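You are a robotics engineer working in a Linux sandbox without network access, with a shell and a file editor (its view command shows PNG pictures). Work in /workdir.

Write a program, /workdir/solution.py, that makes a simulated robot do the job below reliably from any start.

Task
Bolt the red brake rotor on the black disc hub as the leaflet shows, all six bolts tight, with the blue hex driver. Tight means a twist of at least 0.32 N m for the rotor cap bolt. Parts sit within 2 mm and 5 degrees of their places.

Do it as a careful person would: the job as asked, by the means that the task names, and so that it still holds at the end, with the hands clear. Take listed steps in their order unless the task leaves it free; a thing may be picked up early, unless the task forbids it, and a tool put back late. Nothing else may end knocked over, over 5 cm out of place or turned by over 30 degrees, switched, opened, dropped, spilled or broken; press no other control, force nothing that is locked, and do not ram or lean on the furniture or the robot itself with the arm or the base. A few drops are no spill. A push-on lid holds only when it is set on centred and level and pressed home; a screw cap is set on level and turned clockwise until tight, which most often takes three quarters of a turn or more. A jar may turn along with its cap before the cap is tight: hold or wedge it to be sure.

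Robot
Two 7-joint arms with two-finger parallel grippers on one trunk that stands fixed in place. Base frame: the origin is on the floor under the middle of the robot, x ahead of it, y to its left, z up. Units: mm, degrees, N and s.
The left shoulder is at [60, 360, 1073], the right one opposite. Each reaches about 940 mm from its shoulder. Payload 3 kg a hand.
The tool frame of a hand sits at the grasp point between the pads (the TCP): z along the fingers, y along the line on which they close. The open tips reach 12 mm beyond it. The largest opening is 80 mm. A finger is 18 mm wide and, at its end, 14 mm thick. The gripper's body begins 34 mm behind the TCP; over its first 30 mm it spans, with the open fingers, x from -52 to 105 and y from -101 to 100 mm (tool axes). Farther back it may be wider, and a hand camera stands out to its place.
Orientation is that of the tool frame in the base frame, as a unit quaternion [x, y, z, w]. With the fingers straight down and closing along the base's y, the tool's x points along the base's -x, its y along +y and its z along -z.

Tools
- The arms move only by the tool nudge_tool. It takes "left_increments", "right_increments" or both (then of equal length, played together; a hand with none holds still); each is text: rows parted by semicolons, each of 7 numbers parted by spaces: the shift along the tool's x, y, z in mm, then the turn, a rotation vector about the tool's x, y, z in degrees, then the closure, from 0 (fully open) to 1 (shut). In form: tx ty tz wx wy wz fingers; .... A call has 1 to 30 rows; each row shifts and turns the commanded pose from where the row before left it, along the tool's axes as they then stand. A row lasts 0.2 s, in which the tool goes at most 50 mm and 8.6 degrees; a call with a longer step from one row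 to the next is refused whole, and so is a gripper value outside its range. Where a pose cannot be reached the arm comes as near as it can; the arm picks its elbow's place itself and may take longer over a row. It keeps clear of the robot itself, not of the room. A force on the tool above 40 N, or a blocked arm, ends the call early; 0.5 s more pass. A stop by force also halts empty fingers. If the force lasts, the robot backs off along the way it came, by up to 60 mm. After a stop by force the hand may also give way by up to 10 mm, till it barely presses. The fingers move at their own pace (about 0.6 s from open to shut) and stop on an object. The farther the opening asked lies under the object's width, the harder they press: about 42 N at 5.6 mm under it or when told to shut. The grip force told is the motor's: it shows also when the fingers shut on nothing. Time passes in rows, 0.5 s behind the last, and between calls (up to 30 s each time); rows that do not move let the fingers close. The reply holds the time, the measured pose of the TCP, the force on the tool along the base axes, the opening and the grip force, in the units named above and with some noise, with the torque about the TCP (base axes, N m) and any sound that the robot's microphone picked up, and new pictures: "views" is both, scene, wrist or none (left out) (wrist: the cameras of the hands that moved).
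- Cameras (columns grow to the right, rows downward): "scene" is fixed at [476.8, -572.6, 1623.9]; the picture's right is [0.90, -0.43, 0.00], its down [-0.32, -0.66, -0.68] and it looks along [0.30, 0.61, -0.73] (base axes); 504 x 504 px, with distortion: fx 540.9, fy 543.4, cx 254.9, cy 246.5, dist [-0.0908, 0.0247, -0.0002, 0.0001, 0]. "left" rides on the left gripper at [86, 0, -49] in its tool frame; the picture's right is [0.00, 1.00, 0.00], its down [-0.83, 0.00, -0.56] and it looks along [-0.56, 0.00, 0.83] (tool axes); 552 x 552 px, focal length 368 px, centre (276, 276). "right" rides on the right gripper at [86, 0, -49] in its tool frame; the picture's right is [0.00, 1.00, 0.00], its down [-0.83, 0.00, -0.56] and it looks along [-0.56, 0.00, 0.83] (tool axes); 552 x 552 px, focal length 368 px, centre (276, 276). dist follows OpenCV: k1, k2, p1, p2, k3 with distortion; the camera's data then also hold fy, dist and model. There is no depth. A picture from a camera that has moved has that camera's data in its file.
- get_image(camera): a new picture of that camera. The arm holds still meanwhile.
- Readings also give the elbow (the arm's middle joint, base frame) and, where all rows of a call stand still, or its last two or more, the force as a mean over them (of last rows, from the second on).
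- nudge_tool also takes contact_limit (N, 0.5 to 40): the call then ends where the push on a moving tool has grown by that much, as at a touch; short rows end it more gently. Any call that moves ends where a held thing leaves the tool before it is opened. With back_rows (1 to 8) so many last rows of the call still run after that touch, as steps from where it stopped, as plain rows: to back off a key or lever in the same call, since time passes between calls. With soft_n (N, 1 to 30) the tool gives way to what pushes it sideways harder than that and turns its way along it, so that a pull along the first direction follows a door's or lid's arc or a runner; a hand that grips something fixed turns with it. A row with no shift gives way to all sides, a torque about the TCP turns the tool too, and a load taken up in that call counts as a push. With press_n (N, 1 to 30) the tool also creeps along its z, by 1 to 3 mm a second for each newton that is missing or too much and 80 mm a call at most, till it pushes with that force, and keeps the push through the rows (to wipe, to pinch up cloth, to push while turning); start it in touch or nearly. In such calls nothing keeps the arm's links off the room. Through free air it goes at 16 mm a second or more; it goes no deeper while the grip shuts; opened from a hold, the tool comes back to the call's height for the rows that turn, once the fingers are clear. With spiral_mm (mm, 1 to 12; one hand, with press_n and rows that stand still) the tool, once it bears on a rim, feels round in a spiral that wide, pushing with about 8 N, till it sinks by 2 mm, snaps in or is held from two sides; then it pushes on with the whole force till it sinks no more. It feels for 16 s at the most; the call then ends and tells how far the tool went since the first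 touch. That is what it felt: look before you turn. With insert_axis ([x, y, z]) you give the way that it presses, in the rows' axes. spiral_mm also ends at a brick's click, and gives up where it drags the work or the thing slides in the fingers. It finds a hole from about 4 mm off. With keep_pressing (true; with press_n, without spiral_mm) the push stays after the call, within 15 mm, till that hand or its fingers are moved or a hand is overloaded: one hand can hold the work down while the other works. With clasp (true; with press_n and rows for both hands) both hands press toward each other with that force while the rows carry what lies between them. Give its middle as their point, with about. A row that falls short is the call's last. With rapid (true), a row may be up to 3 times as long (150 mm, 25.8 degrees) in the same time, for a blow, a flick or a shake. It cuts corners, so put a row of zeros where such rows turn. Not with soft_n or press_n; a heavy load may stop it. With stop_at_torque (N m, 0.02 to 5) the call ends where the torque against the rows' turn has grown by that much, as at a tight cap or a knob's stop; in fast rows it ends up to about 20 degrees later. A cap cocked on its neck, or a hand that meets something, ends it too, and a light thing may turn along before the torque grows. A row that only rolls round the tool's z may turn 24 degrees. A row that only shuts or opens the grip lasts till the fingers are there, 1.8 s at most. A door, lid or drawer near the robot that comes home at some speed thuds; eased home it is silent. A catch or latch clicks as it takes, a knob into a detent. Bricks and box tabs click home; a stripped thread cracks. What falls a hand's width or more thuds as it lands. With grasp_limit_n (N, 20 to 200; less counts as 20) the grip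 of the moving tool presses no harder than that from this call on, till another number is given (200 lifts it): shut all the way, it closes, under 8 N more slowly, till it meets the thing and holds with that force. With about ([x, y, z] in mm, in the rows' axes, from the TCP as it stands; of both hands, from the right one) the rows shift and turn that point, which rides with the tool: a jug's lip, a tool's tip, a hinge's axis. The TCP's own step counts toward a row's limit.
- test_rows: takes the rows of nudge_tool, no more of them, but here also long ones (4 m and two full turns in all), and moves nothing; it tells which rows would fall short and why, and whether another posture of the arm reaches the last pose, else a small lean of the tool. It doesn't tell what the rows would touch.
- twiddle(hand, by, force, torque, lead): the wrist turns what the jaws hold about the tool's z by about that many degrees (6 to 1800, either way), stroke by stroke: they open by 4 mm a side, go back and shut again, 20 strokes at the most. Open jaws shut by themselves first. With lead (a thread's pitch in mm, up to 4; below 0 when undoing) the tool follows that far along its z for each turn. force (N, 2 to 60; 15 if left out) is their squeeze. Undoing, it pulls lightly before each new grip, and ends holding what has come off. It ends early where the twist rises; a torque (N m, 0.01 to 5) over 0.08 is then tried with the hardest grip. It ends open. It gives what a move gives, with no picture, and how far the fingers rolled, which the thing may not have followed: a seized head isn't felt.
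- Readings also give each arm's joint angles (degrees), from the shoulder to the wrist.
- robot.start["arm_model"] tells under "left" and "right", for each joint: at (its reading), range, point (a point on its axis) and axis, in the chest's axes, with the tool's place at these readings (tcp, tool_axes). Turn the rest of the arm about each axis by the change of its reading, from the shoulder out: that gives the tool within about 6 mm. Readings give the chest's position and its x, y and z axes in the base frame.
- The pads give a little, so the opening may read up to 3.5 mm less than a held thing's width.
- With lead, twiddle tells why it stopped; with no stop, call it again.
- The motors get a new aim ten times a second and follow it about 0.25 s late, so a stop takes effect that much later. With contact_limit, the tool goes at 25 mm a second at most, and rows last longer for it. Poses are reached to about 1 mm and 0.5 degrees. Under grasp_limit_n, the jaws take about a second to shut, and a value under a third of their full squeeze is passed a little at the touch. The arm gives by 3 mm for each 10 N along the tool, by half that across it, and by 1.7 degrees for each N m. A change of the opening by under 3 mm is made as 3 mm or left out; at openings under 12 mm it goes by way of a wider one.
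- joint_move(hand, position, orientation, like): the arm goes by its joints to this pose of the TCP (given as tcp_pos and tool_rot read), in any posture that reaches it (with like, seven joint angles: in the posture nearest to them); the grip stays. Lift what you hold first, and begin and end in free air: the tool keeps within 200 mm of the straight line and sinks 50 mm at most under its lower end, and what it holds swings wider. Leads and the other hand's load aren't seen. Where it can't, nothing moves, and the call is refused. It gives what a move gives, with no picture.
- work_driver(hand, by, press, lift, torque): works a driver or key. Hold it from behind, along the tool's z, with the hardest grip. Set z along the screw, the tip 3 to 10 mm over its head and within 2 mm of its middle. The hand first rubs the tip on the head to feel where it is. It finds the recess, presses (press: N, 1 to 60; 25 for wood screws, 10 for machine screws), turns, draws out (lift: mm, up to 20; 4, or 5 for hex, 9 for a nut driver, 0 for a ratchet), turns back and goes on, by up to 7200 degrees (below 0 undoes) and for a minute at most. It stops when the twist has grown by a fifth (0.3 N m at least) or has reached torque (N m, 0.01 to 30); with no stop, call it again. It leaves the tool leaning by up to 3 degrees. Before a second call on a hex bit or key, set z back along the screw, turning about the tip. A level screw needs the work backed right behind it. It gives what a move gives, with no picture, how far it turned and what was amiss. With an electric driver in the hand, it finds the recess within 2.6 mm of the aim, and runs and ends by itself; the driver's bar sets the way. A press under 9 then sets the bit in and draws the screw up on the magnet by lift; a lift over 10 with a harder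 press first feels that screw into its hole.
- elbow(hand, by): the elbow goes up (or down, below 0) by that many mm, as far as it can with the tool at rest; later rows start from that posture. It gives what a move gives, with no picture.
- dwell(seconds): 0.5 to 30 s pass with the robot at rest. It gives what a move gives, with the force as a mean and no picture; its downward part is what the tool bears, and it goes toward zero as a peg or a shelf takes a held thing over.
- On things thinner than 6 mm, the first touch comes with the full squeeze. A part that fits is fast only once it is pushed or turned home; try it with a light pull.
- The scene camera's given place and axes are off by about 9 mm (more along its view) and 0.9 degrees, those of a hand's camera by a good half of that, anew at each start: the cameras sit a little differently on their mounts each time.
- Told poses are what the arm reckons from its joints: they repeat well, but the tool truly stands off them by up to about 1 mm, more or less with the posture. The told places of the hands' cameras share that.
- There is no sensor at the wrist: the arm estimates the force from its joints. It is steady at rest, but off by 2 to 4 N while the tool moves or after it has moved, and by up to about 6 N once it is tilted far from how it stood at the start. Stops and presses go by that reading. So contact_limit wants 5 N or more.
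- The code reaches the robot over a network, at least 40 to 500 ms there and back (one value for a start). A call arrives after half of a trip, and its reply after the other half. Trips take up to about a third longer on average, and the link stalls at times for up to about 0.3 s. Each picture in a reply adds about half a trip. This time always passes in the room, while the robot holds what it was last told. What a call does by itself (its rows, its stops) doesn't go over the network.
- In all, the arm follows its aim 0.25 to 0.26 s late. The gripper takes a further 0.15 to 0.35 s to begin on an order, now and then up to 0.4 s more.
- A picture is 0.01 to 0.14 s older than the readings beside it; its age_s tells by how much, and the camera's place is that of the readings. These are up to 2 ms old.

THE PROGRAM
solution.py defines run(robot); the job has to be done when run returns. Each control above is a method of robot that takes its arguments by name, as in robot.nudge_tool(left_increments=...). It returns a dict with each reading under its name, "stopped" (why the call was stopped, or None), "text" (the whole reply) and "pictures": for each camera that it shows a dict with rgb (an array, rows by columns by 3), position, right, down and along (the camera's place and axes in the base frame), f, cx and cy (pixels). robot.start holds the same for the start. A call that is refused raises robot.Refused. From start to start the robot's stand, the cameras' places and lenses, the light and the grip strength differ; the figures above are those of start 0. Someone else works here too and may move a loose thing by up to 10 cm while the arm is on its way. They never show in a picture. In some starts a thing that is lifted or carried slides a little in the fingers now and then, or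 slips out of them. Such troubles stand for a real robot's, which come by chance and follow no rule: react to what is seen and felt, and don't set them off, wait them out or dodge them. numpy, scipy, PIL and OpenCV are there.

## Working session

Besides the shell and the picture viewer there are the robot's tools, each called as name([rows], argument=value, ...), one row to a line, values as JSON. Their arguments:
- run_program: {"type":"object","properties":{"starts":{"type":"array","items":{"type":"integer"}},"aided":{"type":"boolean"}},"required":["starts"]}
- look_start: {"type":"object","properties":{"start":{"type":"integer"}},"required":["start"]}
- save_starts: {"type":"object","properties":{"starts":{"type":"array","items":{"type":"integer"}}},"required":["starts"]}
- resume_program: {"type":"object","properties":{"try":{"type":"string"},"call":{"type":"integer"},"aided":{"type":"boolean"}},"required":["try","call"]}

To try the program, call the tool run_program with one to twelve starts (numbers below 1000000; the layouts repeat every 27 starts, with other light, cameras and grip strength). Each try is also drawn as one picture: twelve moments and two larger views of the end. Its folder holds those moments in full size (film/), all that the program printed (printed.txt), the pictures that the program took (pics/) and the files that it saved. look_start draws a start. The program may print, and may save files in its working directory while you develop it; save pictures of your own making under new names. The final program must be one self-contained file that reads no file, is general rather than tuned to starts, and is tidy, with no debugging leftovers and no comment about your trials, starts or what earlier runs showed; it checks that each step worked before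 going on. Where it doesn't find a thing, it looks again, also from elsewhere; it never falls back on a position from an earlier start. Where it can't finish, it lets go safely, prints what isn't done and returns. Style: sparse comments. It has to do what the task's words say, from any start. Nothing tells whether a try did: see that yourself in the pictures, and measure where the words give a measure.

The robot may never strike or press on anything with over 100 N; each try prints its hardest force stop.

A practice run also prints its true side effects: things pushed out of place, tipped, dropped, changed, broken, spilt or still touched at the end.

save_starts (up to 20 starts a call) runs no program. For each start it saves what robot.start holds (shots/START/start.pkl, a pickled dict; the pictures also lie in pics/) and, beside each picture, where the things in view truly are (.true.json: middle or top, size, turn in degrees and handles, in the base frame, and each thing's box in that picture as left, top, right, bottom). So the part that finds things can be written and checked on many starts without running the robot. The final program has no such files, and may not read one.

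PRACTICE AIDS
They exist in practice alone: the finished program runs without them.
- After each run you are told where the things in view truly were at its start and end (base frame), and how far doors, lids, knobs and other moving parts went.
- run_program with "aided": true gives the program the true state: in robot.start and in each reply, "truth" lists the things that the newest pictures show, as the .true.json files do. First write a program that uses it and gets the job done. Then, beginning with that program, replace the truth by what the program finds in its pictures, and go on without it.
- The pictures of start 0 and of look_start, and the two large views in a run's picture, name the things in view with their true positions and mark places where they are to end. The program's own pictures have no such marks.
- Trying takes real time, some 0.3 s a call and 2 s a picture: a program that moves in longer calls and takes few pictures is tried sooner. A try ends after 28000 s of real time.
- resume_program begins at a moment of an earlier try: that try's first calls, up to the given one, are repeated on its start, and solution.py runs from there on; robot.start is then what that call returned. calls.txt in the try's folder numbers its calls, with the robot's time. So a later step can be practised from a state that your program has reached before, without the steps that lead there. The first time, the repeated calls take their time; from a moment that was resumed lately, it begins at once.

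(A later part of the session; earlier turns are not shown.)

```bash
cd /workdir; cat dev/b_vis.py
```

```text
# ---------------------------------------------------------------- pictures

CHANNELS = {'light': (.33, .34, .33), 'dark': (-.33, -.34, -.33), 'red': (1, -.7, -.3), 'blue': (-.7, -.3, 1),
            'wood': (1, -.3, -.7), 'cool': (0, .5, .5), 'crimson': (1, -1.5, .5)}
CAMERA = Pose([86, 0, -48.9], Rotation.from_matrix([[0, -.8271, -.5621], [1, 0, 0], [0, -.5621, .8271]]).as_matrix())


class View:
    """A hand camera's picture. mount, the camera's offset from its nominal place, is shared by its pictures."""

    def __init__(self, picture, tcp, mount, opening):
        axes = np.array([picture['right'], picture['down'], picture['along']]).T
        self.tool = Pose(tcp, Rotation.from_matrix(axes).as_matrix() @ CAMERA.R.T)
        self.nominal = self.tool @ CAMERA
        self.rgb = picture['rgb'].astype(np.float32)
        self.f, self.centre = picture['f'], np.array([picture['cx'], picture['cy']]) - 0.5
        self.mount, self.opening = mount, opening
        self.cache = {'all': np.ones(self.rgb.shape[:2], np.float32)}
        self.hide_fingers()

    def hide_fingers(self):
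        self.cache['free'] = self.cache['all'].copy()
        for side in (1, -1):
            for ys, zs in (((-.5, 15), (-5, 12)), ((8, 30), (-34, -4))):
                self.hide(self.tool(box((-9.5, 9.5), side * (self.opening / 2 + np.array(ys)), zs)))

    def hide(self, solid):
        cv2.fillConvexPoly(self.cache['free'], cv2.convexHull(self.project(solid).astype(np.int32)), 0)

    def camera(self, mount=None):
        mount = self.mount if mount is None else mount
        return self.nominal @ Pose(mount[:3], spin(mount[3:]))

    def project(self, points, mount=None):
        q = self.camera(mount).inverse()(points)
        return q[..., :2] / np.maximum(q[..., 2:], 1.0) * self.f + self.centre

    def channel(self, name):
        if name not in self.cache:
            if name in CHANNELS:
                image = cv2.GaussianBlur(self.rgb @ np.float32(CHANNELS[name]), (0, 0), 0.7)
            elif name == 'black':
                light = self.channel('light')
                image = np.clip(2.6 - 3 * light / np.median(light), 0, 1)
            elif name == 'log':
                image = np.log(self.channel('light') + 8)
            elif name == 'streak':
                image = cv2.morphologyEx(self.channel('log'), cv2.MORPH_BLACKHAT, np.ones((13, 13)))
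            elif name == 'colour':
                image = np.log(cv2.GaussianBlur(self.rgb, (0, 0), 0.7) + 15)
            elif name == 'glint':
                steel = self.channel('colour').min(2)
                bars = (np.uint8(stencil([(oblong(12.5, 0.5), 1)], 12, 1, yaw) > 0.5) for yaw in range(0, 180, 15))
                broad = np.max([cv2.morphologyEx(steel, cv2.MORPH_OPEN, bar) for bar in bars], 0)
                image = cv2.GaussianBlur(np.clip(steel - broad - 0.1, 0, 0.5), (0, 0), 3) * self.channel('free')
            elif name == 'gloom':
                image = -60 * self.channel('log')
            else:
                image = self.channel(name[:-4]) / (self.channel('light') + 15)
            self.cache[name] = image
        return self.cache[name]

    def sample(self, name, uv):
        return map_coordinates(self.channel(name), [uv[..., 1], uv[..., 0]], order=1)

    def plan(self, name, centre, half, step):
        """The level plane through centre as seen from above (rows along y), and where the picture covers it."""
        axis = np.arange(-half, half + step / 2, step)
        grid = np.dstack([*np.meshgrid(axis, axis), np.zeros((len(axis),) * 2)]) + centre
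        uv = self.project(grid).astype(np.float32)
        image, free = (cv2.remap(self.channel(n), uv[..., 0], uv[..., 1], cv2.INTER_LINEAR) for n in (name, 'free'))
        return image, free > 0.99


class Edge:
    """A closed flat outline, counterclockwise round where the channel is high, on a wall that deep."""

    def __init__(self, points, channel, wall=0.0, step=4.0):
        ring = np.vstack([points, points[:1]])
        s = np.r_[0, np.cumsum(np.linalg.norm(np.diff(ring, axis=0), axis=1))]
        at = np.linspace(0, s[-1], max(6, int(s[-1] / step)), endpoint=False) + 0.3

        def on_ring(d):
            return np.stack([np.interp(d, s, ring[:, i], period=s[-1]) for i in range(3)], -1)

        self.points, self.tangents = on_ring(at), unit(on_ring(at + step / 4) - on_ring(at - step / 4))
        self.channel, self.wall = channel, wall

    def samples(self, camera):
        outward = np.cross(self.tangents, UP)
        sight = self.points - camera.p
        shows_wall = np.sum(outward * sight, 1) < 0
        normals = unit(np.cross(sight, self.tangents))
        return self.points - np.outer(shows_wall, UP) * self.wall, normals


class Solid:
    """A convex body on which the channel is high; it is seen by its silhouette."""

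    def __init__(self, points, channel, step=4.0):
        self.points, self.channel, self.step = np.reshape(points, (-1, 3)), channel, step

    def samples(self, camera):
        q = camera.inverse()(self.points)
        hull = cv2.convexHull(np.float32(q[:, :2] / np.maximum(q[:, 2:], 1.0)), returnPoints=False).ravel()
        ring = self.points[np.r_[hull, hull[0]]]
        s = np.r_[0, np.cumsum(np.linalg.norm(np.diff(ring, axis=0), axis=1))]
        at = np.arange(self.step / 2, s[-1], self.step)
        points = np.stack([np.interp(at, s, ring[:, i]) for i in range(3)], -1)
        tangents = np.diff(ring, axis=0)[np.searchsorted(s, at) - 1]
        return points, unit(np.cross(tangents, points - camera.p))


class Line:
    """A straight edge; the channel falls toward outward."""

    def __init__(self, start, end, outward, channel, n=10):
        self.points, self.outward, self.channel = np.linspace(start, end, n), outward, channel

    def samples(self, camera):
        normals = unit(np.cross(self.points - camera.p, self.points[-1] - self.points[0]))
        return self.points, normals * np.sign(normals @ self.outward)[:, None]


def circle(radius, centre=(0, 0, 0), n=24):
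    return polar(radius, np.arange(n) * 360 / n) + centre


def cylinder(radius, low, high, centre=(0, 0, 0)):
    return np.vstack([circle(radius, vec(z=z) + centre) for z in (low, high)])


def oblong(x, y):
    return np.array([[-x, -y, 0], [x, -y, 0], [x, y, 0], [-x, y, 0]], float)


def box(xs, ys, zs):
    return np.array([[x, y, z] for x in xs for y in ys for z in zs], float)


def find_edges(view, model, pose, reach, within='free'):
    """Model points in view, their normals in the picture, and the best edge within reach pixels of each."""
    camera = pose.inverse() @ view.camera()
    offsets = np.arange(-reach - 1.5, reach + 1.6, 0.5)
    found = []
    for channel in sorted({piece.channel for piece in model}):
        points, normals = map(np.vstack, zip(*(piece.samples(camera) for piece in model if piece.channel == channel)))
        uv = view.project(pose(points))
        normals = unit((normals @ camera.R)[:, :2])
        line = uv[:, None] + offsets[:, None] * normals[:, None]
        seen = view.sample(within, line[:, [0, -1]]).min(1) > 0.99
        points, normals, uv, line = points[seen], normals[seen], uv[seen], line[seen]
        profile = view.sample(channel, line)
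        fall, inner = profile[:, :-4] - profile[:, 4:], offsets[2:-2]
        peaks = (fall[:, 1:-1] >= fall[:, :-2]) & (fall[:, 1:-1] > fall[:, 2:])
        best = np.argmax(peaks * fall[:, 1:-1] * np.exp(-0.5 * (inner[1:-1] / reach) ** 2), 1) + 1
        row = np.arange(len(best))
        a, b, c = fall[row, best - 1], fall[row, best], fall[row, best + 1]
        offset = inner[best] + 0.25 * (a - c) / np.minimum(a - 2 * b + c, -1e-6)
        weight = peaks[row, best - 1] * np.clip((b - 2) / (4 + 0.1 * view.sample('light', uv)), 0, 1)
        found.append(np.c_[points, normals, uv + np.clip(offset, -reach, reach)[:, None] * normals, weight])
    return np.vstack(found)


LEVEL, FLAT, FREE = (0, 1, 2, 5), (0, 1, 5), (0, 1, 2, 3, 4, 5)


def pad_outline(opening):
    edges = [((8.7, 9.55, -3), (8.7, 9.5, 9.5), (0, 1, 0)), ((-7.5, 8, -4.75), (7.5, 8, -4.75), (0, 1, 0)),
             ((8.7, 7.5, 11.06), (8.7, 1.5, 11.06), (0, 0, 1)), ((-8.7, 1.5, -4.3), (-8.7, 6.5, -4.3), (-1, 0, 0))]
    return [Line(*((np.add(p, vec(y=opening / 2)) * side) for p in (a, b)), np.multiply(out, side), 'dark')
            for side in ([1, 1, 1], [1, -1, 1]) for a, b, out in edges]


def softened(miss, scale):
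    return np.sign(miss) * scale * np.sqrt(np.log1p((miss / scale) ** 2))


def misses(view, pose, edges, mount=None):
    return np.sum((view.project(pose(edges[:, :3]), mount) - edges[:, 5:7]) * edges[:, 3:5], 1)


def match(model, views, pose):
    """The share of the outline that lies on edges, in the picture where it is least."""
    found = [(v, find_edges(v, model, pose, 2)) for v in views]
    return min(np.sum((abs(misses(v, pose, e)) < 1) & (e[:, 7] > 0.25)) / max(len(e), 10) for v, e in found)


def fit(model, views, pose, free=LEVEL, reaches=(6, 4, 2.5, 2), calibrate=False):
    """Refines the free parts of a pose and, on request, the camera's mount."""
    mount, n = views[0].mount, len(free)

    def changed(x):
        step = np.zeros(6)
        step[list(free)] = x[:n]
        return pose.moved(step[:3], step[3:])

    def cost(x):
        at, trial = changed(x), mount + x[n:] if calibrate else None
        miss = np.concatenate([misses(v, fixed or at, e, trial) for v, fixed, e in found])
        prior = trial / np.repeat([5, .5 if model else .01], 3) if calibrate else []
        return np.r_[softened(miss, reach / 4) * np.sqrt(weights), prior, x[:n] * 0.02]

    for reach in reaches:
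        found = [(v, None, find_edges(v, model, pose, reach)) for v in views if model]
        if calibrate:
            found += [(v, v.tool, find_edges(v, pad_outline(v.opening), v.tool, reach, 'all')) for v in views]
        weights = np.concatenate([e[:, 7] for _, _, e in found])
        if weights.sum() < 4:
            break
        x = least_squares(cost, np.zeros(n + 6 * calibrate), x_scale='jac', max_nfev=15).x
        pose = changed(x)
        if calibrate:
            mount += x[n:]
    return pose


def seat_camera(views):
    """Finds the camera's place on its mount from the finger pads, which stay put while the background changes."""
    view = views[0]
    points, normals = map(np.vstack, zip(*(line.samples(CAMERA) for line in pad_outline(view.opening))))
    across = 3 * unit((normals @ CAMERA.R)[:, :2])
    shifts = box(*[np.arange(-18, 18.5)] * 2, np.arange(-22, 22.5))
    q = CAMERA.inverse()(points) - shifts[:, None]
    uv = np.float32(q[..., :2] / q[..., 2:] * view.f + view.centre)
    step = np.mean([v.sample('log', uv + across) - v.sample('log', uv - across) for v in views], 0)
    step = np.clip(step, -.2, 1) * (abs(uv - view.centre).max(2) < view.centre[0] - 4)
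    step = step.reshape(len(shifts), 8, -1).mean(2)
    view.mount[:] = *shifts[np.argmax(step[:, [0, 1, 4, 5]].min(1) + 2 * step.mean(1))], 0, 0, 0
    fit([], views, view.tool, (), calibrate=True)
    for v in views:
        v.hide_fingers()


def stencil(polygons, half, step, yaw):
    """A plan-view template from (outline, value) pairs."""
    fine, size = step / 4, int(half / step) * 2 + 1
    image = np.zeros((size * 4,) * 2, np.float32)
    for outline, value in polygons:
        pixels = (outline @ rot('z', yaw).T)[:, :2] / fine + size * 2 - 0.5
        cv2.fillPoly(image, [np.round(pixels).astype(np.int32)], value)
    return cv2.resize(image, (size, size), interpolation=cv2.INTER_AREA)


def correlate(image, template):
    return cv2.filter2D(np.float32(image), -1, np.float32(template), borderType=cv2.BORDER_CONSTANT)


def peak(score, centre, step):
    row, column = np.unravel_index(np.argmax(score), score.shape)
    return score[row, column], centre + vec(column - score.shape[1] // 2, row - score.shape[0] // 2) * step


def densest(views, mark, size, centre, half):
    """The point of a box round which all the pictures show most of a mark: a channel and its least value."""
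    grid = centre + box(*(np.arange(-h, h + 1, 8) for h in half))
    score = 1.0
    for view in views:
        blur = size * view.f / np.linalg.norm(view.camera().p - centre)
        view.cache['density'] = cv2.GaussianBlur(np.float32(view.channel(mark[0]) > mark[1]), (0, 0), blur)
        score = score * (view.sample('density', view.project(grid)) + 0.01)
    return Pose(grid[np.argmax(score)]) if score.max() > 0.05 ** len(views) else None


def evolve(cost, bounds, rounds, seed=0):
    return differential_evolution(cost, bounds, maxiter=rounds, popsize=rounds, tol=0, recombination=0.9, seed=seed,
                                  polish=False, updating='deferred', vectorized=True)


def hunt(views, sketch, centre, half, tilt, yaw):
    """The pose, however tilted, that lays a sketch's points on their marks, or beside them where it says so."""
    maps = []
    for view in views:
        for points, (channel, least), on in sketch:
            marked = view.channel(channel) > least
            image = np.sqrt(cv2.distanceTransform(np.uint8(~marked), cv2.DIST_L2, 3)) if on else 3 * marked
            maps.append((view, points, np.float32(np.where(view.channel('free'), image, 1))))

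    def turns(x):
        return spin(x[:, 3:] * [1, 1, 0]) @ spin(x[:, 3:] * [0, 0, 1])

    def cost(x):
        R, total = turns(x.T).transpose(0, 2, 1), 0
        for view, points, image in maps:
            uv = np.float32(view.project(points @ R + x.T[:, None, :3] + centre))
            total += cv2.remap(image, uv[..., 0], uv[..., 1], cv2.INTER_LINEAR, borderValue=3).mean(1)
        return total

    bounds = [(-b, b) for b in (half, half, half, tilt, tilt, yaw)]
    x = min((evolve(cost, bounds, 70, seed) for seed in range(2)), key=lambda result: result.fun).x
    return Pose(centre + x[:3], turns(x[None])[0])
```

```bash
cd /workdir; cat dev/c_parts.py
```

```text
# ---------------------------------------------------------------- the parts

HOLE_RADIUS = 22.0
HOLES = -3.0 + 60 * np.arange(6)

# Rotor: the origin is the middle of its top face. A window is given by radius and the angles of its two sides.
WINDOW = np.array([[29.5, -15, 14], [31, -19.2, 19.6], [34, -18.7, 23.7], [36, -17.8, 25.9], [39, -16.1, 29.5],
                   [42, -14.5, 32.5], [45, -12.7, 35.7], [48, -11.1, 38.4], [51, -9.2, 41.3], [54, -7.5, 43.9],
                   [57, -5.6, 46.6], [60, -3.9, 48.8], [62, -2.5, 48.6], [63, 0, 46]])
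WINDOWS = [np.vstack([polar(WINDOW[:, 0], WINDOW[:, 2]), polar(63, np.arange(42, 0, -4)),
                      polar(WINDOW[::-1, 0], WINDOW[::-1, 1]), polar(29.5, np.arange(-10, 14, 5))]) @ rot('z', a)
           for a in range(0, 360, 60)]
ROTOR = ([Edge(w, 'red', wall=2) for w in WINDOWS]
         + [Edge(circle(65.2, n=90), 'red'), Edge(circle(79.7, n=90), 'light', wall=0.8)]
         + [Edge(circle(2.4, polar(69 if k % 2 else 74.5, 10 * k, -0.3)), 'dark', step=2.5) for k in range(36)])
SPOKES, PANES = (np.vstack([polar(rows[:, 0], rows[:, 1:].mean(1) + a) for a in range(first, 360, 60)])
                 for rows, first in ((WINDOW[1:-2:2], 30), (WINDOW[3:-3:2], 0)))
RED = 'crimsonness', 0.65
ROTOR_SKETCH = [(np.vstack([SPOKES, circle(25, n=12), circle(64, n=18)]), RED, True),
                (np.vstack([PANES, circle(8, n=6), circle(72, n=18)]), RED, False)]
PEG_HEIGHT = 30.0

# Hub: the origin is on its axis, level with the tops of the six bosses.
HUB_HEIGHT, UNDER_FLANGE = 121.0, -21.6
CAP = [Solid(cylinder(9.45, 4.8, 9.8), 'light', 2)]
FLANGES = [Solid(cylinder(29, z, z + 3.3), 'dark') for z in (UNDER_FLANGE, -71.5)]
HUB_BODY = CAP + FLANGES
HUB_HOLES = [Edge(circle(2.3, polar(HOLE_RADIUS, a)), 'dark', step=1.5) for a in HOLES]


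def find_hub(view, centre, half, z):
    step, score = 2.0, 0
    for height, outer, inner, weight in ((-19, 27, 0, 1), (-70, 27, 0, 1), (9, 7, 0, -.7), (0, 21, 14, .7),
                                         (-19, 42, 34, -1), (-70, 42, 34, -1)):
        image = np.multiply(*view.plan('black', vec(centre[0], centre[1], z + height), half + 44, step))
        ring = stencil([(circle(outer), 1), (circle(inner), 0)], outer + 2, step, 0)
        score = score + weight * correlate(image, ring / ring.sum())
    score, p = peak(score, vec(centre[0], centre[1], z), step)
    return Pose(p) if score > 1.0 else None


def fit_hub(views, guess):
    body = fit(HUB_BODY, views, guess, (0, 1, 2), (9, 6, 4, 2.5))

    def hole_contrast(yaw):
        holes = body.p + polar(HOLE_RADIUS, HOLES + yaw)[:, None]
        return sum(np.median(v.sample('log', v.project(holes + circle(3.5, n=12))), 1).sum()
                   - v.sample('log', v.project(holes + circle(1, n=6))).mean(1).sum() for v in views)

    yaw = max(np.arange(-30, 30), key=hole_contrast)
    return fit(HUB_BODY + HUB_HOLES, views, upright(body.p, yaw), reaches=(3, 2, 2))


# Rack: the origin is the middle of its top face; it runs along its y.
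RACK_HEIGHT = 18.0
SLOTS = [vec(y=y) for y in range(70, -71, -28)]
RACK = [Solid(box((-7.1, 7.1), (-81.8, 81.8), (-RACK_HEIGHT, 0)), 'wood', 3)]


def head_at(top):
    return Edge(circle(4.0, top - UP * 0.7), 'cool', step=1.2)


# Bolt: the origin is the middle of the head's top.
HEAD_HEIGHT, BOLT_LENGTH = 5.0, 13.0
HEAD = [head_at(vec())]
RECESS = [Edge(circle(2.2, vec(z=-0.3)), 'dark', step=0.8)]
SHANK = [Solid(cylinder(2.35, 1.25 - BOLT_LENGTH, -6), 'cool', 0.5)]
# A loose bolt's rims and sides as points and tangents, about its middle, with y toward the camera.
RIMS = (3.95, 6.3, 15), (2.2, 6.5, 30), (3.95, 1.5, 15), (2.1, -6.4, 30)
BOLT_OUTLINE = np.array([(polar(r, a, z), polar(1, a + 90)) for r, z, step in RIMS for a in np.arange(7.5, 360, step)]
                        + [(vec(side * (4 if z > 1.5 else 2.35), 0, z), UP) for side in (1, -1) for z in np.arange(-5.3, 6)])


def fit_loose_bolt(views, middle):
    """Gives a score and the bolt's pose. Steel mirrors its surroundings, so any change across the outline counts."""
    points, tangents = BOLT_OUTLINE[:, 0], BOLT_OUTLINE[:, 1]

    def cost(x):
        centres, axes, score = middle + x[:3].T, polar(np.sin(x[3]), x[4], np.cos(x[3])), 0
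        for view in views:
            eye = unit(view.camera().p - middle)
            side = unit(np.cross(eye, axes))
            R = np.stack([side, np.cross(axes, side), axes], 1)
            uv, onward = (view.project(q @ R + centres[:, None]) for q in (points, points + tangents))
            across, eye = unit(onward - uv)[..., ::-1] * [1, -1], (R @ eye)[:, None]
            a, b = (cv2.remap(view.channel('colour'), np.float32(uv + k * across), None, cv2.INTER_LINEAR) for k in (1, -1))
            rays = (points + step * eye for step in (0.5, 2, 4, 7))
            hidden = np.any([(abs(q[..., 2]) < 6.5) & (level(q) < np.where(q[..., 2] > 1.5, 3.9, 2.05)) for q in rays], 0)
            change = np.minimum(2 * np.linalg.norm(a - b, axis=2), 1) - 0.45
            score += np.sum(change * ~hidden * np.linalg.norm(np.cross(tangents, eye), axis=2), 1) / len(views)
        return -score

    found = min((evolve(cost, [(-5, 5)] * 3 + [np.radians(tilts), (0, 360)], 32) for tilts in ((0, 1), (55, 85), (179, 180))),
                key=lambda result: result.fun)
    R = rot('z', found.x[4]) @ rot('y', np.degrees(found.x[3]))
    return -found.fun, Pose(middle + found.x[:3], R) @ Pose(UP * BOLT_LENGTH / 2)


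def find_rack(view, centre, half, board):
    middle, step, found = vec(centre[0], centre[1], board + RACK_HEIGHT / 2), 2.0, []
    image, covered = view.plan('woodness', middle, half + 108, step)
    wood = np.clip(5 * image - 0.5, 0, 1) * covered
    for yaw in range(-45, 46, 3):
        t = stencil([(oblong(32, 102), -1), (oblong(8, 82), 1)], 108, step, yaw)
        found.append((*peak(correlate(wood, t / np.where(t > 0, t[t > 0].sum(), -t[t < 0].sum())), middle, step), yaw))
    score, p, yaw = max(found, key=lambda f: f[0])
    return upright(p + UP * RACK_HEIGHT / 2, yaw) if score > 0.55 else None


# Driver: the origin is the middle of the handle, which runs along its x. Block: the origin is the mouth of its hole.
def rounded_box(x, y, z, r):
    ball = np.vstack([circle(r * np.cos(a), vec(z=r * np.sin(a)), 16) for a in np.radians(np.arange(-90, 91, 22.5))])
    return box((r - x, x - r), (r - y, y - r), (r - z, z - r))[:, None] + ball


TIP = vec(z=-113.7)
HANDLE = [Solid(rounded_box(38.7, 8.25, 9.35, 4.5), 'blue', 1.5)]
SHAFT = [Solid(cylinder(1.65, 0, 35), 'gloom', 1), Line((-1.75, -0.7, 0), (-1.75, 0.7, 0), (-1, 0, 0), 'gloom', 30)]
DRIVER = HANDLE + [Solid(cylinder(5, -26.5, -12), 'blue', 2), Solid(cylinder(2.1, TIP[2], -34), 'gloom', 2)]
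BLUE = 'blueness', 0.45
DRIVER_SKETCH = [(box((-36, -18, 0, 18, 36), (-6, 6), (-7, 7)), BLUE, True), (box([0], [0], range(-24, -9, 3)), BLUE, True),
                 (box([0], [0], range(-110, -36, 4)), ('streak', 0.4), True)]
BLOCK_HEIGHT = 39.5
BLOCK = [Solid(box((-15.9, 15.9), (-15.9, 15.9), (-BLOCK_HEIGHT, 0)), 'wood', 3)]


def shaft_end(view, handle):
    """Follows the dark shaft outward; gives how far its end lies off the model's tip, along the handle."""
    along = np.arange(25, -35, -0.25)
    light = view.sample('log', view.project(handle(TIP + np.outer(along, vec(1)))))
    return along[np.argmax(light > np.median(light[:40]) + 0.5)] + 1.75
```

```bash
cd /workdir; cat dev/d_arm.py
```

```text
# ---------------------------------------------------------------- the arms

REACH, ROLLS = 709.0, (-112, 195)
FINGERTIP, PAD_HEEL = 12.0, vec(-9, 0, -4.75)
GRIP_WIDTHS = {'rotor': (14.8, 19.8), 'bolt': (4.3, 9.3), 'driver': (14.5, 19.5), 'fallen part': (0.6, 14)}
# Boxes in the tool frame: the palm, the block on its back, the camera, the wrist and its knob.
HAND = [((-22, 22), (-104, 104), (-112, -34)), ((-52, 0), (-18, 18), (-85, -38)), ((0, 105), (-15, 15), (-104, -38)),
        ((-44, 44), (-44, 44), (-400, -100)), ((-75, -20), (-75, -20), (-150, -105))]
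CORNERS = np.vstack([box(xs, ys, zs[1:]) for xs, ys, zs in HAND])


def hand_pose(p, yaw, pitch=0.0):
    """Fingers down. At yaw 0 the camera is on the robot's side; a pitch swings the fingers away from the camera."""
    return Pose(p, rot('z', yaw) @ rot('y', -pitch) @ DOWN)


def gap(boxes, points):
    return min(np.linalg.norm(points - np.clip(points, *np.transpose(b)), axis=1).min(initial=999) for b in boxes)


def swept(boxes):
    """The room that these boxes of the tool take on their way in along the fingers."""
    return [(xs, ys, (-400, zs[1])) for xs, ys, zs in boxes]


def fingers(opening):
    return [((-9.2, 9.2), sorted(side * (opening / 2 + np.array(ys))), (-34, front)) for side in (1, -1)
            for ys, front in (((0, 14.5), FINGERTIP), ((8, 30), -4))]


def hand_clearance(tool, points):
    return gap(swept(HAND), tool.inverse()(points))


def finger_clearance(tool, opening, points):
    return gap(swept(fingers(opening)), tool.inverse()(points))


def lowest_fingertip(tool, opening):
    return tool(box((-9, 9), (-opening / 2 - 14, opening / 2 + 14), [FINGERTIP]))[:, 2].min()


class Arm:
    def __init__(self, robot, side):
        self.robot, self.side, self.hand = robot, side, 1 if side == 'right' else -1
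        self.shoulder = robot.start['chest position'] + vec(60, -360 * self.hand)
        self.closure, self.opening, self.floor, self.holds, self.mount = 0.0, 80.0, 988.0, None, np.zeros(6)
        self.load = vec()
        self.read(robot.start)
        self.aim = self.source = self.pose

    def read(self, reply):
        names = 'tcp_pos', 'tool_rot', 'gripper_width', 'ft_force', 'torque'
        p, quaternion, self.width, self.force, torque = (reply[f'{self.side}_{name}'] for name in names)
        self.pose = Pose(p, Rotation.from_quat(quaternion).as_matrix())
        self.twist = -self.pose.R[:, 2] @ torque

    def spare(self, pose):
        """How much farther the arm could stretch at this pose."""
        x, y, z = pose.inverse()(self.shoulder) + vec(z=207)
        return REACH - np.hypot(z, np.hypot(x, y) - 88)

    def split(self, pose):
        """Place, lean (a rotation vector) and yaw, the yaw unwound to the wrist's range."""
        lean = unit(np.cross(pose.R[:, 2], UP)) * pose.tilt
        azimuth = bearing(pose.p - self.shoulder)
        roll = self.hand * (bearing(spin(-lean) @ -pose.R[:, 0]) - azimuth)
        return np.r_[pose.p, lean, azimuth + self.hand * (wrap(roll - 45) + 45)]

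    def can_roll(self, pose):
        return ROLLS[0] <= self.hand * (self.split(pose)[6] - bearing(pose.p - self.shoulder)) <= ROLLS[1]

    def reaches(self, pose):
        return self.spare(pose) >= 0 and self.can_roll(pose)

    def yaw_at(self, place, roll):
        return bearing(place - self.shoulder) + self.hand * roll

    def leaned(self, pose, pivot):
        """The pose, swung about the pivot toward the shoulder until the arm reaches it."""
        axis = unit(np.cross(UP, self.shoulder - pivot))
        for angle in np.arange(0, 45, 0.25):
            swung = Pose(pivot, spin(axis * angle)) @ pose.moved(-pivot)
            if self.spare(swung) >= 0:
                return swung
        raise Trouble(f'out of the {self.side} arm\'s reach')

    def increments(self, rows):
        return {f'{self.side}_increments': '; '.join(' '.join(f'{v:.4f}' for v in (*row, self.closure)) for row in rows)}

    def send(self, rows, **options):
        """Runs the rows; tells whether one of the stops that were asked for ended them."""
        reply = self.robot.nudge_tool(**self.increments(rows), **options)
        self.read(reply)
        stop = reply['stopped']
        if stop or 'out of reach' in reply['text']:
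            self.aim = self.pose
        if self.holds and (np.clip(self.width, *GRIP_WIDTHS[self.holds]) != self.width or 'left the tool' in (stop or '')):
            lost, self.holds = self.holds, None
            raise Trouble(f'the {lost} is not in the fingers')
        if stop and 'asked' not in stop and 'left the tool' not in stop and 'contact_limit' not in options:
            raise Trouble(f'the {self.side} hand was {stop}')
        return bool(stop)

    def path(self, goals, mm, degrees):
        """Poses in small steps from the aim through the goals, and the rows that lead to them."""
        poses, start = [self.aim], self.split(self.aim)
        for end in map(self.split, goals):
            step = end - start
            n = int(np.ceil(max(np.linalg.norm(step[:3]) / mm, np.linalg.norm(step[3:]) / degrees) - 1e-3))
            poses += [Pose(s[:3], spin(s[3:6]) @ rot('z', s[6]) @ DOWN) for s in np.linspace(start, end, n + 1)[1:]]
            start = end
        steps = [a.inverse() @ b for a, b in zip(poses, poses[1:])]
        return poses, [[*step.p, *Rotation.from_matrix(step.R).as_rotvec(degrees=True)] for step in steps]

    def go(self, *goals, mm=45.0, degrees=8.0, hold=0, **options):
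        poses, rows = self.path(goals, mm, degrees)
        rows += [[0] * 6] * hold
        for first in range(0, len(rows), 30):
            self.aim = poses[min(first + 30, len(poses) - 1)]
            if self.send(rows[first:first + 30], **options):
                return True
        return False

    def raised(self, pose):
        """The pose drawn back along the fingers, or lifted if they lie flat, until hand and load clear everything."""
        hanging = np.vstack([CORNERS, vec(z=FINGERTIP), self.load if self.holds else vec()])
        back = -pose.R[:, 2] if pose.tilt < 45 else UP
        return self.leaned(pose.moved(back / back[2] * max(0, self.floor - pose(hanging)[:, 2].min())), pose.p)

    def travel(self, goal, **options):
        self.go(self.raised(self.aim), self.raised(goal), goal, **options)

    def manages(self, *goals):
        """Asks the robot whether the arm can travel to these poses in turn."""
        stations = [pose for goal in goals for pose in (self.raised(goal), goal, self.raised(goal))]
        _, rows = self.path([self.raised(self.aim), *stations[:-1]], 150, 35)
        return len(rows) <= 30 and self.robot.test_rows(**self.increments(rows))['text'].startswith('every row')

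    def correct(self):
        """Takes half of the measured miss into the aim; the other half is the joints' friction."""
        turn = Rotation.from_matrix(self.pose.R @ self.aim.R.T).as_rotvec(degrees=True)
        self.aim = self.aim.moved((self.pose.p - self.aim.p) / 2, turn / 2)

    def settle(self, goal):
        for _ in range(3):
            self.go(goal, mm=4, hold=2)
            if level(self.pose.p - goal.p) < 0.4:
                break
            self.correct()

    def roll(self, angle, pivot, step, before=(), after=0, **options):
        """Turns about the tool's z through a point of the tool, clockwise as seen from above."""
        n = int(np.ceil(abs(angle) / min(step, max(8, 100 / (level(pivot) + 0.1)))))
        self.aim = self.aim @ Pose(pivot + vec(z=sum(before)), rot('z', angle)) @ Pose(-pivot)
        rows = [[0, 0, z, 0, 0, 0] for z in before] + [[0, 0, 0, 0, 0, angle / n]] * n + [[0] * 6] * after
        return self.send(rows, about=pivot.round(2).tolist(), **options)

    def touch(self, goal, mm=1.0, limit=5, slack=2):
        """Goes toward the goal until something is in the way; tells whether something is."""
        way = unit(goal.p - self.aim.p)
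        for _ in range(3):
            before = self.pose.p
            if not self.go(goal, mm=mm, contact_limit=limit) or (self.pose.p - before) @ way < 1:
                break
        return (goal.p - self.pose.p) @ way > slack

    def open(self, width):
        self.closure, self.opening, self.holds = 1 - width / 80, width, None
        self.go(hold=1)

    def shut(self, name, points):
        self.closure = 1.0
        self.go(hold=1)
        self.holds, self.source, self.load = name, self.pose, self.pose.inverse()(points)
        self.go(hold=1)

    def let_go(self):
        """Sets what the hand holds down where it was taken, and opens."""
        if self.holds:
            self.travel(self.leaned(self.source.moved(UP * 60), self.source.p), mm=25, hold=2)
            self.touch(self.source.moved(-UP), 2, 7)
        self.open(self.opening)

    def look(self):
        view = View(self.robot.get_image(camera=self.side)['pictures'][self.side], self.pose.p, self.mount, self.width)
        self.pose = view.tool
        self.correct()
        return view

    def vantage(self, target, distance, roll=0.0, pitch=0.0):
        R = hand_pose(target, self.yaw_at(target, roll), pitch).R
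        return self.leaned(Pose(target - R @ CAMERA(vec(z=distance)), R), target)

    def look_at(self, *aim):
        self.travel(self.vantage(*aim), hold=2)
        return self.look()

    def look_round(self, target, distance, turns):
        views = [self.look_at(target, distance, *turn) for turn in turns]
        if not self.mount.any():
            seat_camera(views)
        return views

    def park(self):
        self.travel(hand_pose(vec(400, -400 * self.hand, 1150), 0))
```

```bash
cd /workdir; sed -n 1,400p dev/e_job.py
```

```text
# ---------------------------------------------------------------- the job

PLATE = [((-57, 57), (-62, 62), (-400, 400))]
LEAFLET = np.vstack([box([63 + z / 2], range(-270, 151, 15), [z - 48]) for z in range(0, 266, 15)])
SHAPES = {
    'hub': np.vstack([circle(r, vec(z=z)) for r, z in ((5, 15), (9.5, 10), (16, 4), (18, -90))]
                     + [circle(29, vec(z=z)) for z in range(-72, 0, 11)]
                     + [box(np.linspace(-57, 57, 17), np.linspace(-62, 62, 17), [-101]) @ rot('z', -30)]),
    'rotor': np.vstack([circle(r, n=r) for r in (80, 65, 50, 35)]),
    'peg': np.vstack([cylinder(23, -20, -2), circle(12, vec(z=4))]),
    'rack': box((-7, 7), np.linspace(-82, 82, 25), (0, -10)),
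    'bolt': np.vstack([cylinder(4, -HEAD_HEIGHT, 0), cylinder(2.5, -BOLT_LENGTH, -9)]),
    'driver': np.vstack([box(range(-39, 40, 6), (-8, 8), (-9.5, 9.5)), box([0], [0], range(-114, -9, 6))]),
    'block': np.vstack([box(*[range(-16, 17, 8)] * 2, (0, -20)), LEAFLET])}
LOOKOUTS = [(vec(), -10), (vec(0, 110), -40), (vec(0, -110), 30), (vec(100), 10), (vec(-100), 0)]
DRIVING_RANGE = 754.0
RIM_GRIPS = [hand_pose(polar(71.2, a, z), a + side) for z in (2, 6, 9.7) for a in range(17, 360, 60) for side in (90, -90)]
ORDER = (0, 120, 240, 180, 60, 300)
BOLT_GRIPS = [(least, *grip) for least in (8, 4) for grip in ((0, 0), (8, 3.5), (15, 4))]
PECKS, BESIDE = [vec(), vec(), vec(0.7), vec(-0.7)], vec(0, 7)
STARTED, SOCKET, TIP_GAP, SAG = 10.0, 3.2, 0.8, 0.7
WOUND_BACK = 185
GAPE = 17.0
PINCHES = [(0, -5.5), (0, 0), (0, 5.5), (10, 0), (15, 5.5), (22, 5.5), (28, 5.5), (-20, -5.5), (-40, -5.5)]
FREE_SPOTS = box((45, 30, 60), (-70, -40, -95, -10, 20), [0])
SPIRAL = sorted((vec(1.1 * (i + j / 2), 0.95 * j) for i, j in product(range(-4, 5), repeat=2)), key=level)[:37]
PATIENCE, STEPS = 10, 70


def over_head(head, yaw, pitch, offset):
    """The fingertips end just short of a bolt head's underside; the bolt lies offset toward the camera."""
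    R = hand_pose(head, yaw, pitch).R
    depth = HEAD_HEIGHT - TIP_GAP - (9 - offset) * np.sin(np.radians(pitch))
    return Pose(head - UP * depth - R @ vec(offset, 0, FINGERTIP), R)


def seen(name, model, view, guesses, free=FLAT, reaches=(6, 4, 2.5, 2), least=0.45):
    """The model's pose in the picture, fitted from the first guess that leads to a good match, or else the best."""
    best, found = least, None
    for guess in guesses:
        pose = fit(model, [view], guess, free, reaches)
        score = match(model, [view], pose)
        if score >= best:
            best, found = score, pose
        if best > least + 0.12:
            break
    dbg('seen', name, found or pose, best if found else score, 'moved', (found or pose).p - guesses[0].p, 'tried', [g is guess for g in guesses].index(True))  #D
    if not found:
        raise Trouble(f'the {name} is not where it should be')
    return found


def around(pose):
    return [pose.moved(shift) for shift in sorted(box(*[range(-6, 7, 3)] * 2, [0]), key=level)]


def slid(view, held, droops=(0,)):
    """The poses that a held thing may have come to in the fingers, the nearest first."""
    slides = sorted(box(droops, range(-24, 25, 4), (0, 4, 8, 12, -4)), key=lambda s: np.linalg.norm(s * [3, 1, 1]))
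    return [view.tool @ Pose(vec(z=z), spin([x, y, 0])) @ held for x, y, z in slides]


class Job:
    def __init__(self, robot):
        self.left, self.right = Arm(robot, 'left'), Arm(robot, 'right')
        self.at, self.board, self.home, self.first_hole = {}, None, None, None
        self.surveyed = self.mounted = self.inspected = False
        self.slots, self.heights, self.tight = list(SLOTS), [], 0

    def next_step(self):
        due, started = 3 if self.tight < 3 else 6, len(self.heights)
        driving = self.surveyed and self.tight < due <= started
        if self.right.holds == 'driver':
            return self.tighten if driving else self.return_driver
        if not self.surveyed:
            return self.survey
        if self.at['driver'].tilt > 20:
            return self.recover_driver
        if not self.mounted:
            return self.mount_rotor if self.room_for_hub(self.at['hub'].p) > -5 else self.move_hub
        if self.right.holds:
            return self.start_bolt
        if driving or abs(wrap(self.at['driver'].yaw - self.home.yaw, 180)) > 20:
            return self.take_driver
        if started + len(self.slots) < 6:
            return self.recover_bolt
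        if started < 6:
            return self.take_bolt
        return None if self.inspected else self.inspect

    def heads(self):
        return ([self.at['rack'](slot) + UP * HEAD_HEIGHT for slot in self.slots]
                + [self.hole(number, height) for number, height in enumerate(self.heights)])

    def obstacles(self, *without):
        things = [pose(SHAPES[name]) for name, pose in self.at.items() if name not in without]
        return np.vstack(things + [circle(4, head, 8) for head in self.heads()])

    def room(self, tool, opening, points):
        """The margin by which the hand clears these points and the board, here and on its way."""
        way = [tool.moved(UP * z) for z in ((0,) if tool.tilt < 45 else (0, 30, 60, 90))]
        body = min(*(hand_clearance(t, points) - 3 for t in way), tool(CORNERS)[:, 2].min() - self.board)
        return min(body - 3, finger_clearance(tool, opening, points) - 1)

    # ------------------------------------------------------------ finding

    def seek(self, name, arm, centre, find, measure):
        """Looks round centre from one side after another, until a close look bears out what was found."""
        views = []
        for shift, roll in LOOKOUTS:
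            views.append(arm.look_at(centre + shift, 380, roll))
            guess = find(views, centre + shift)
            pose = guess and measure(guess)
            if pose:
                self.at[name] = pose
                dbg(name, pose)  #D
                return pose
        raise Trouble(f'the {name} was not found')

    def seek_colour(self, name, arm, centre, mark, size, measure):
        def find(views, at):
            return len(views) > 1 and densest(views[-2:], mark, size, vec(at[0], at[1], centre[2]), (240, 240, 72))

        return self.seek(name, arm, centre, find, measure)

    def look_closely(self, p, distance, *without):
        """Four pictures of a point, from the sides where there is room for the hand and nothing is in the way."""
        arm, others = self.right, self.obstacles(*without)

        def serves(aim):
            tool, sight = arm.vantage(*aim), [((-8, 8), (-8, 8), (0, aim[1] - 20))]
            return self.room(tool, arm.opening, others) > 5 and gap(sight, (tool @ CAMERA).inverse()(others)) > 0

        sides = (filter(serves, ((p, distance + d, roll, pitch) for d in (0, 60, 120) for pitch in (0, 20))) for roll in range(-100, 190, 10))
        aims = [aim for side in sides if (aim := next(side, None))]
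        dbg('aims', [a[1:] for a in aims[::3]])  #D
        return [arm.look_at(*aims[i]) for i in np.linspace(0, len(aims) - 1, min(4, len(aims)), dtype=int)]

    def calibrated(self, arm, model, views, guess):
        before = arm.mount.copy()
        pose = fit(model, views, guess, reaches=(8, 5, 3, 2), calibrate=True)
        dbg('cal', arm.mount, [match(model, [v], pose) for v in views])  #D
        if match(model, views, pose) > 0.5:
            return pose
        arm.mount[:] = before

    def locate_rotor(self, arm, centre, distance, turns):
        def measure(guess):
            views = arm.look_round(guess.p, distance, turns)
            guess = densest(views, RED, 30, guess.p, (48, 48, 48))
            guess = guess and hunt(views, ROTOR_SKETCH, guess.p, 30, 80, 40)
            dbg('hunted', guess)  #D
            if self.board is None or self.mounted:
                return guess and self.calibrated(arm, ROTOR, views, upright(guess.p, guess.yaw))
            if guess:
                facing = sorted(views, key=lambda v: unit(guess.p - v.camera().p) @ guess.R[:, 2])[:2]
                pose = fit(ROTOR, facing, guess, FREE)
                return pose if match(ROTOR, facing, pose) > 0.45 else None

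        return self.seek_colour('rotor', arm, centre, RED, 30, measure)

    def locate_rack(self, centre):
        def measure(guess):
            views = self.right.look_round(guess.p, 240, ((0, 15), (-50,), (60,)))
            guess = find_rack(views[0], guess.p, 30, self.board)
            guess = guess and fit(RACK, views[:1], guess, FLAT, (10, 6))
            if 'rack' not in self.at:
                return guess and self.calibrated(self.right, RACK, views, guess)
            pose = guess and fit(RACK, views, guess, FLAT)
            return pose if pose and match(RACK, views, pose) > 0.4 else None

        return self.seek('rack', self.right, centre, lambda views, at: find_rack(views[-1], at, 220, self.board), measure)

    def locate_driver(self, centre):
        def measure(guess):
            standing = guess.p[2] > self.board + 80
            views = self.right.look_round(guess.p, 190, ((70,), (10,))) if standing else self.look_closely(guess.p, 220, 'driver')
            guess = densest(views, BLUE, 15, guess.p, (40, 40, 40))
            if guess and standing:
                pose = fit(HANDLE, views, hunt(views, DRIVER_SKETCH[:1], guess.p, 25, 0, 100), reaches=(10, 6, 3, 2))
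                dbg('handle', pose, match(HANDLE, views, pose))  #D
                return pose if match(HANDLE, views, pose) > 0.5 else None
            pose = guess and fit(DRIVER, views, hunt(views, DRIVER_SKETCH, guess.p, 25, 110, 100), FREE)
            dbg('fallen', pose, pose and [match(DRIVER, [view], pose) for view in views])  #D
            return pose if pose and np.mean([match(DRIVER, [view], pose) for view in views]) > 0.45 else None

        return self.seek_colour('driver', self.right, centre, BLUE, 15, measure)

    def locate_bolt(self):
        """Looks for glints on the board and the rotor that are none of the known bolts, then closely at the brightest."""
        rack, rotor = self.at['rack'], self.at['rotor']
        grid = rack(box(np.arange(-110, 170, 2.5), np.arange(-160, 360, 2.5), np.r_[-24:12:3, 108:117:3]))
        radius = level(grid - rotor.p)
        grid = grid[np.where(grid[:, 2] > rotor.p[2], (radius > 15) & (radius < 82), radius > 70)]
        for head in self.heads():
            grid = grid[level(grid - head) > 9]
        for shift in (vec(), vec(0, -110), vec(0, 130)):
            middle = vec(*(rack.p + rotor.p)[:2] / 2, self.board) + shift
            views = [self.right.look_at(middle, 320, roll) for roll in (-70, -10, 70, 140)]
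            for _ in range(2):
                glints = np.sort([view.sample('glint', view.project(grid)) for view in views], 0)[1:].prod(0)
                p = grid[np.argmax(glints)]
                score, bolt = fit_loose_bolt(self.look_closely(p, 140), p)
                dbg('glint', p, glints.max() ** (1 / 3), 'score', score, bolt(vec(z=-6.5)), bolt.R[:, 2])  #D
                if score > 7:
                    return bolt
                grid = grid[np.linalg.norm(grid - p, axis=1) > 10]
        raise Trouble('a bolt was not found')

    def measure_hub(self, arm, guess):
        views = [arm.look_at(guess.p, 170, roll, 8) for roll in (-30, 30)]
        pose, square = fit_hub(views, guess), self.at['rack'].yaw - 30
        pose = upright(pose.p, square + wrap(pose.yaw - square, 60))
        dbg('hub', pose, match(HUB_HOLES, views, pose), match(HUB_BODY, views, pose))  #D
        return pose if match(HUB_HOLES, views, pose) > 0.45 else None

    def locate_hub(self, arm, centre):
        z = self.board + HUB_HEIGHT
        return self.seek('hub', arm, vec(centre[0], centre[1], z - 40),
                         lambda views, at: find_hub(views[-1], at, 130, z), lambda guess: self.measure_hub(arm, guess))

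    def locate_assembly(self):
        hub = self.at['hub']
        rotor = self.locate_rotor(self.right, hub.p, 190, ((10, 15), (-60,), (90,), (170,)))
        self.at['rotor'] = upright(rotor.p, hub.yaw + wrap(rotor.yaw - hub.yaw, 60))
        self.at['hub'] = self.at['rotor'].moved(-2 * UP)

    def hub_is_covered(self):
        offset = self.at['rotor'].p - self.at['hub'].p if 'hub' in self.at else vec(np.inf)
        return level(offset) < 90 and offset[2] > -25

    def survey(self):
        for arm in (self.left, self.right):
            if arm.holds != 'bolt':
                arm.let_go()
            arm.park()
            if not arm.holds:
                arm.open(68)
        if self.mounted:
            self.locate_assembly()
        else:
            rotor = self.locate_rotor(self.left, vec(720, 130, 870), 235, ((0, 12), (-50,), (50,)))
            self.board = self.at.setdefault('peg', rotor).p[2] - PEG_HEIGHT
            self.left.floor = self.right.floor = self.board + HUB_HEIGHT + 38
            self.left.park()
        rack = self.locate_rack(vec(700, -170, self.board))
        driver = self.locate_driver(vec(rack.p[0] + 80, rack.p[1], self.board + 60))
        self.home = self.home or driver
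        self.at.setdefault('block', upright(driver(TIP) + UP * BLOCK_HEIGHT, rack.yaw))
        if not self.hub_is_covered():
            self.locate_hub(self.right, self.at['hub'].p if 'hub' in self.at else (rotor.p + rack.p) / 2 + vec(30))
        self.surveyed = True

    # ------------------------------------------------------------ the hub

    def room_for_plate(self, p):
        return gap(PLATE, upright(p, self.at['hub'].yaw + 30).inverse()(self.obstacles('hub')))

    def room_for_hub(self, p):
        """The least margin of the hub at p: to the driver's upright reach, the other things and the board's edge."""
        rack = self.at['rack']
        return min(DRIVING_RANGE - level(p - self.right.shoulder), min(level(p - rack(slot)) for slot in SLOTS) - 128,
                   level(p - self.at['block'].p) - 125, rack.inverse()(p)[0] + 42)

    def move_hub(self):
        hub = self.at['hub']
        places = [p for p in hub.p + box(np.arange(-240, 121, 3), np.arange(-150, 151, 3), [0])
                  if DRIVING_RANGE - 50 < level(p - self.right.shoulder) < DRIVING_RANGE]
        margins = [min(self.room_for_hub(p), self.room_for_plate(p) - 5, 10) for p in places]
        margin, place = max(zip(margins, places), key=lambda pair: pair[0] - 0.01 * level(pair[1] - hub.p))
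        dbg('place', place, margin)  #D
        if margin < -2:
            raise Trouble('there is no room for the hub within reach')
        corners = [hub.p + (place - hub.p) * share for share in (0.5, vec(1, 0), vec(0, 1))]
        corner = max(corners, key=lambda corner: min(self.room_for_plate(p) for end in (hub.p, place)
                                                     for p in np.linspace(corner, end, 6, endpoint=False)))
        self.carry_hub(hub, [corner, place])

    def carry_hub(self, hub, stations):
        """The hub is too heavy to pinch, so it hangs by its flange on the heels of the pads."""
        arm, others = self.right, self.obstacles('hub')

        def hook(yaw):
            R = hand_pose(hub.p, yaw, 40).R
            return Pose(hub.p + polar(-13.5, yaw, UNDER_FLANGE - 2.5) - R @ PAD_HEEL, R)

        yaw = max((arm.yaw_at(hub.p, roll) for roll in (0, -20, 20, -40, 40)),
                  key=lambda yaw: min(hand_clearance(hook(yaw), others), 15, arm.spare(hook(yaw).moved(UP * 30))))
        ahead = polar(1, yaw)
        arm.open(80)
        arm.travel(hook(yaw) @ Pose(vec(z=-45)), hold=2)
        hub = seen('hub', FLANGES, arm.look(), [hub], (0, 1, 2), least=0.34)
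        grip = hook(yaw)
        if arm.touch(grip, 3, 8):
            raise Trouble('the fingers met the hub')
        arm.settle(grip)
        try:
            arm.open(38)
            unloaded, grip = arm.force[2], grip.moved(3 * ahead)
            arm.go(grip.moved(UP * 2), grip.moved(UP * 28), mm=2, hold=3)
            dbg('borne', unloaded - arm.force[2], arm.width)  #D
            if arm.width > 46 or unloaded - arm.force[2] < 12:
                raise Trouble('the hub does not hang on the fingers')
            for station in stations:
                if arm.touch(grip.moved(station - hub.p + 25 * ahead + UP * 28), 5, 9, slack=6):
                    raise Trouble('the hub met something')
        finally:
            self.set_hub_down(Pose([*arm.aim.p[:2], grip.p[2]], grip.R), ahead)
        self.at['hub'] = hub.moved(stations[-1] - hub.p)

    def set_hub_down(self, grip, ahead):
        """The hub hangs aslant and lands on its far edge; the hand comes back with it as it rights itself."""
        arm = self.right
        free = grip.moved(-28 * ahead - UP)
        if arm.pose.p[2] > grip.p[2] + 8:
            arm.go(grip.moved(UP * 22), grip.moved(UP * 8 - 24 * ahead), mm=1.5)
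        arm.settle(free)
        for _ in range(3):
            if arm.pose.p[2] > free.p[2] + 1.5:
                arm.correct()
                arm.go(free, hold=2)
        arm.open(80)
        if arm.touch(free @ Pose(vec(z=-45)), 4, 7):
            raise Trouble('the fingers do not come free of the hub')

    # ------------------------------------------------------------ the rotor

    def take_rotor(self, seat):
        """Takes the rotor by its brake track, between two spokes; gives its pose in the hand."""
        arm, rotor, others = self.left, self.at['rotor'], self.obstacles('rotor')

        def merit(grip):
            pick, place = rotor @ grip, seat @ grip
            if not (arm.reaches(pick) and arm.reaches(place)) or lowest_fingertip(pick, 28) < self.board - 1:
                return -np.inf
            room = min(self.room(pick, 28, others), self.room(place, 28, others), 12)
            return room - 0.02 * level(pick.p - arm.shoulder) - grip.p[2] - 100 * (room < 0)

        arm.open(28)
        grips = sorted(RIM_GRIPS, key=merit, reverse=True)
        grip = next((g for g in grips if merit(g) > -100 and arm.manages(rotor @ g, seat @ g)), None)
        dbg('grip', grip, grip and merit(grip), merit(grips[0]))  #D
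        if not grip:
            raise Trouble('there is no room for the hand at the rotor')
        arm.travel(rotor @ grip.moved(UP * 30), hold=2)
        rotor = seen('rotor', ROTOR, arm.look(), around(rotor), FREE)
        if arm.touch(rotor @ grip, 4, 8):
            raise Trouble('the fingers met the rotor')
        arm.shut('rotor', rotor(circle(80)))
        arm.go(arm.aim.moved(rotor.R[:, 2] * 20), mm=4)
        return grip.inverse()

    def mount_rotor(self):
        arm, hub = self.left, self.at['hub']
        self.right.park()
        if not self.hub_is_covered():
            hub = self.at['hub'] = self.measure_hub(arm, hub) or self.locate_hub(arm, hub.p)
        if self.room_for_hub(hub.p) < -8:
            raise Trouble('the hub stands badly for the work')
        yaw = self.at['rotor'].yaw
        seat = upright(hub.p + 2 * UP, yaw + wrap(hub.yaw - yaw, 60))
        held = self.take_rotor(seat)
        arm.travel((seat @ held.inverse()).moved(UP * 30), mm=25, degrees=5, hold=2)
        for height in (6, 4.5):
            view = arm.look()
            held = view.tool.inverse() @ seen('rotor', ROTOR, view, slid(view, held, (0, -5, 5)), FREE)
            arm.go((seat @ held.inverse()).moved(UP * height), mm=3, hold=2, contact_limit=7)
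        arm.touch((seat @ held.inverse()).moved(-UP * 4), 0.6, 6)
        rest = arm.pose(held.p)[2] - seat.p[2]
        dbg('set', rest, arm.pose @ held)  #D
        if rest > 3.5:
            raise Trouble('the rotor does not come to rest on the hub')
        arm.open(27)
        arm.go(arm.aim.moved(UP * 25), mm=5)
        views = [arm.look_at(hub.p, 190, roll, 5) for roll in (-30, 30)]
        rotor, cap = fit(ROTOR, views, seat, FREE), fit(CAP, views, hub, (0, 1))
        dbg('mounted', rotor, match(ROTOR, views, rotor), cap, match(CAP, views, cap), hub)  #D
        if match(ROTOR, views, rotor) < 0.45 or np.linalg.norm(rotor.p - cap.p - 2 * UP) > 1.2 or rotor.tilt > 1.5:
            raise Trouble('the rotor is not seated')
        self.at['rotor'], self.mounted = rotor, True
        self.first_hole = min(HOLES, key=lambda a: abs(wrap(hub.yaw + a - self.at['rack'].yaw + 90)))
        arm.park()
        self.locate_assembly()

    # ------------------------------------------------------------ the bolts

    def hole(self, number, height=0.0):
        """A point over one of the holes, that high above the rotor."""
        return self.at['rotor'](polar(HOLE_RADIUS, self.first_hole + ORDER[number], height))

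    def see_rotor(self, view):
        self.at['rotor'] = seen('rotor', ROTOR, view, [self.at['rotor']], LEVEL, least=0.4)

    def see_rack(self, view):
        model = RACK + [head_at(slot + UP * HEAD_HEIGHT) for slot in self.slots]
        self.at['rack'] = seen('rack', model, view, around(self.at['rack']), least=0.4)

    def plan_bolt(self, head, neighbours):
```

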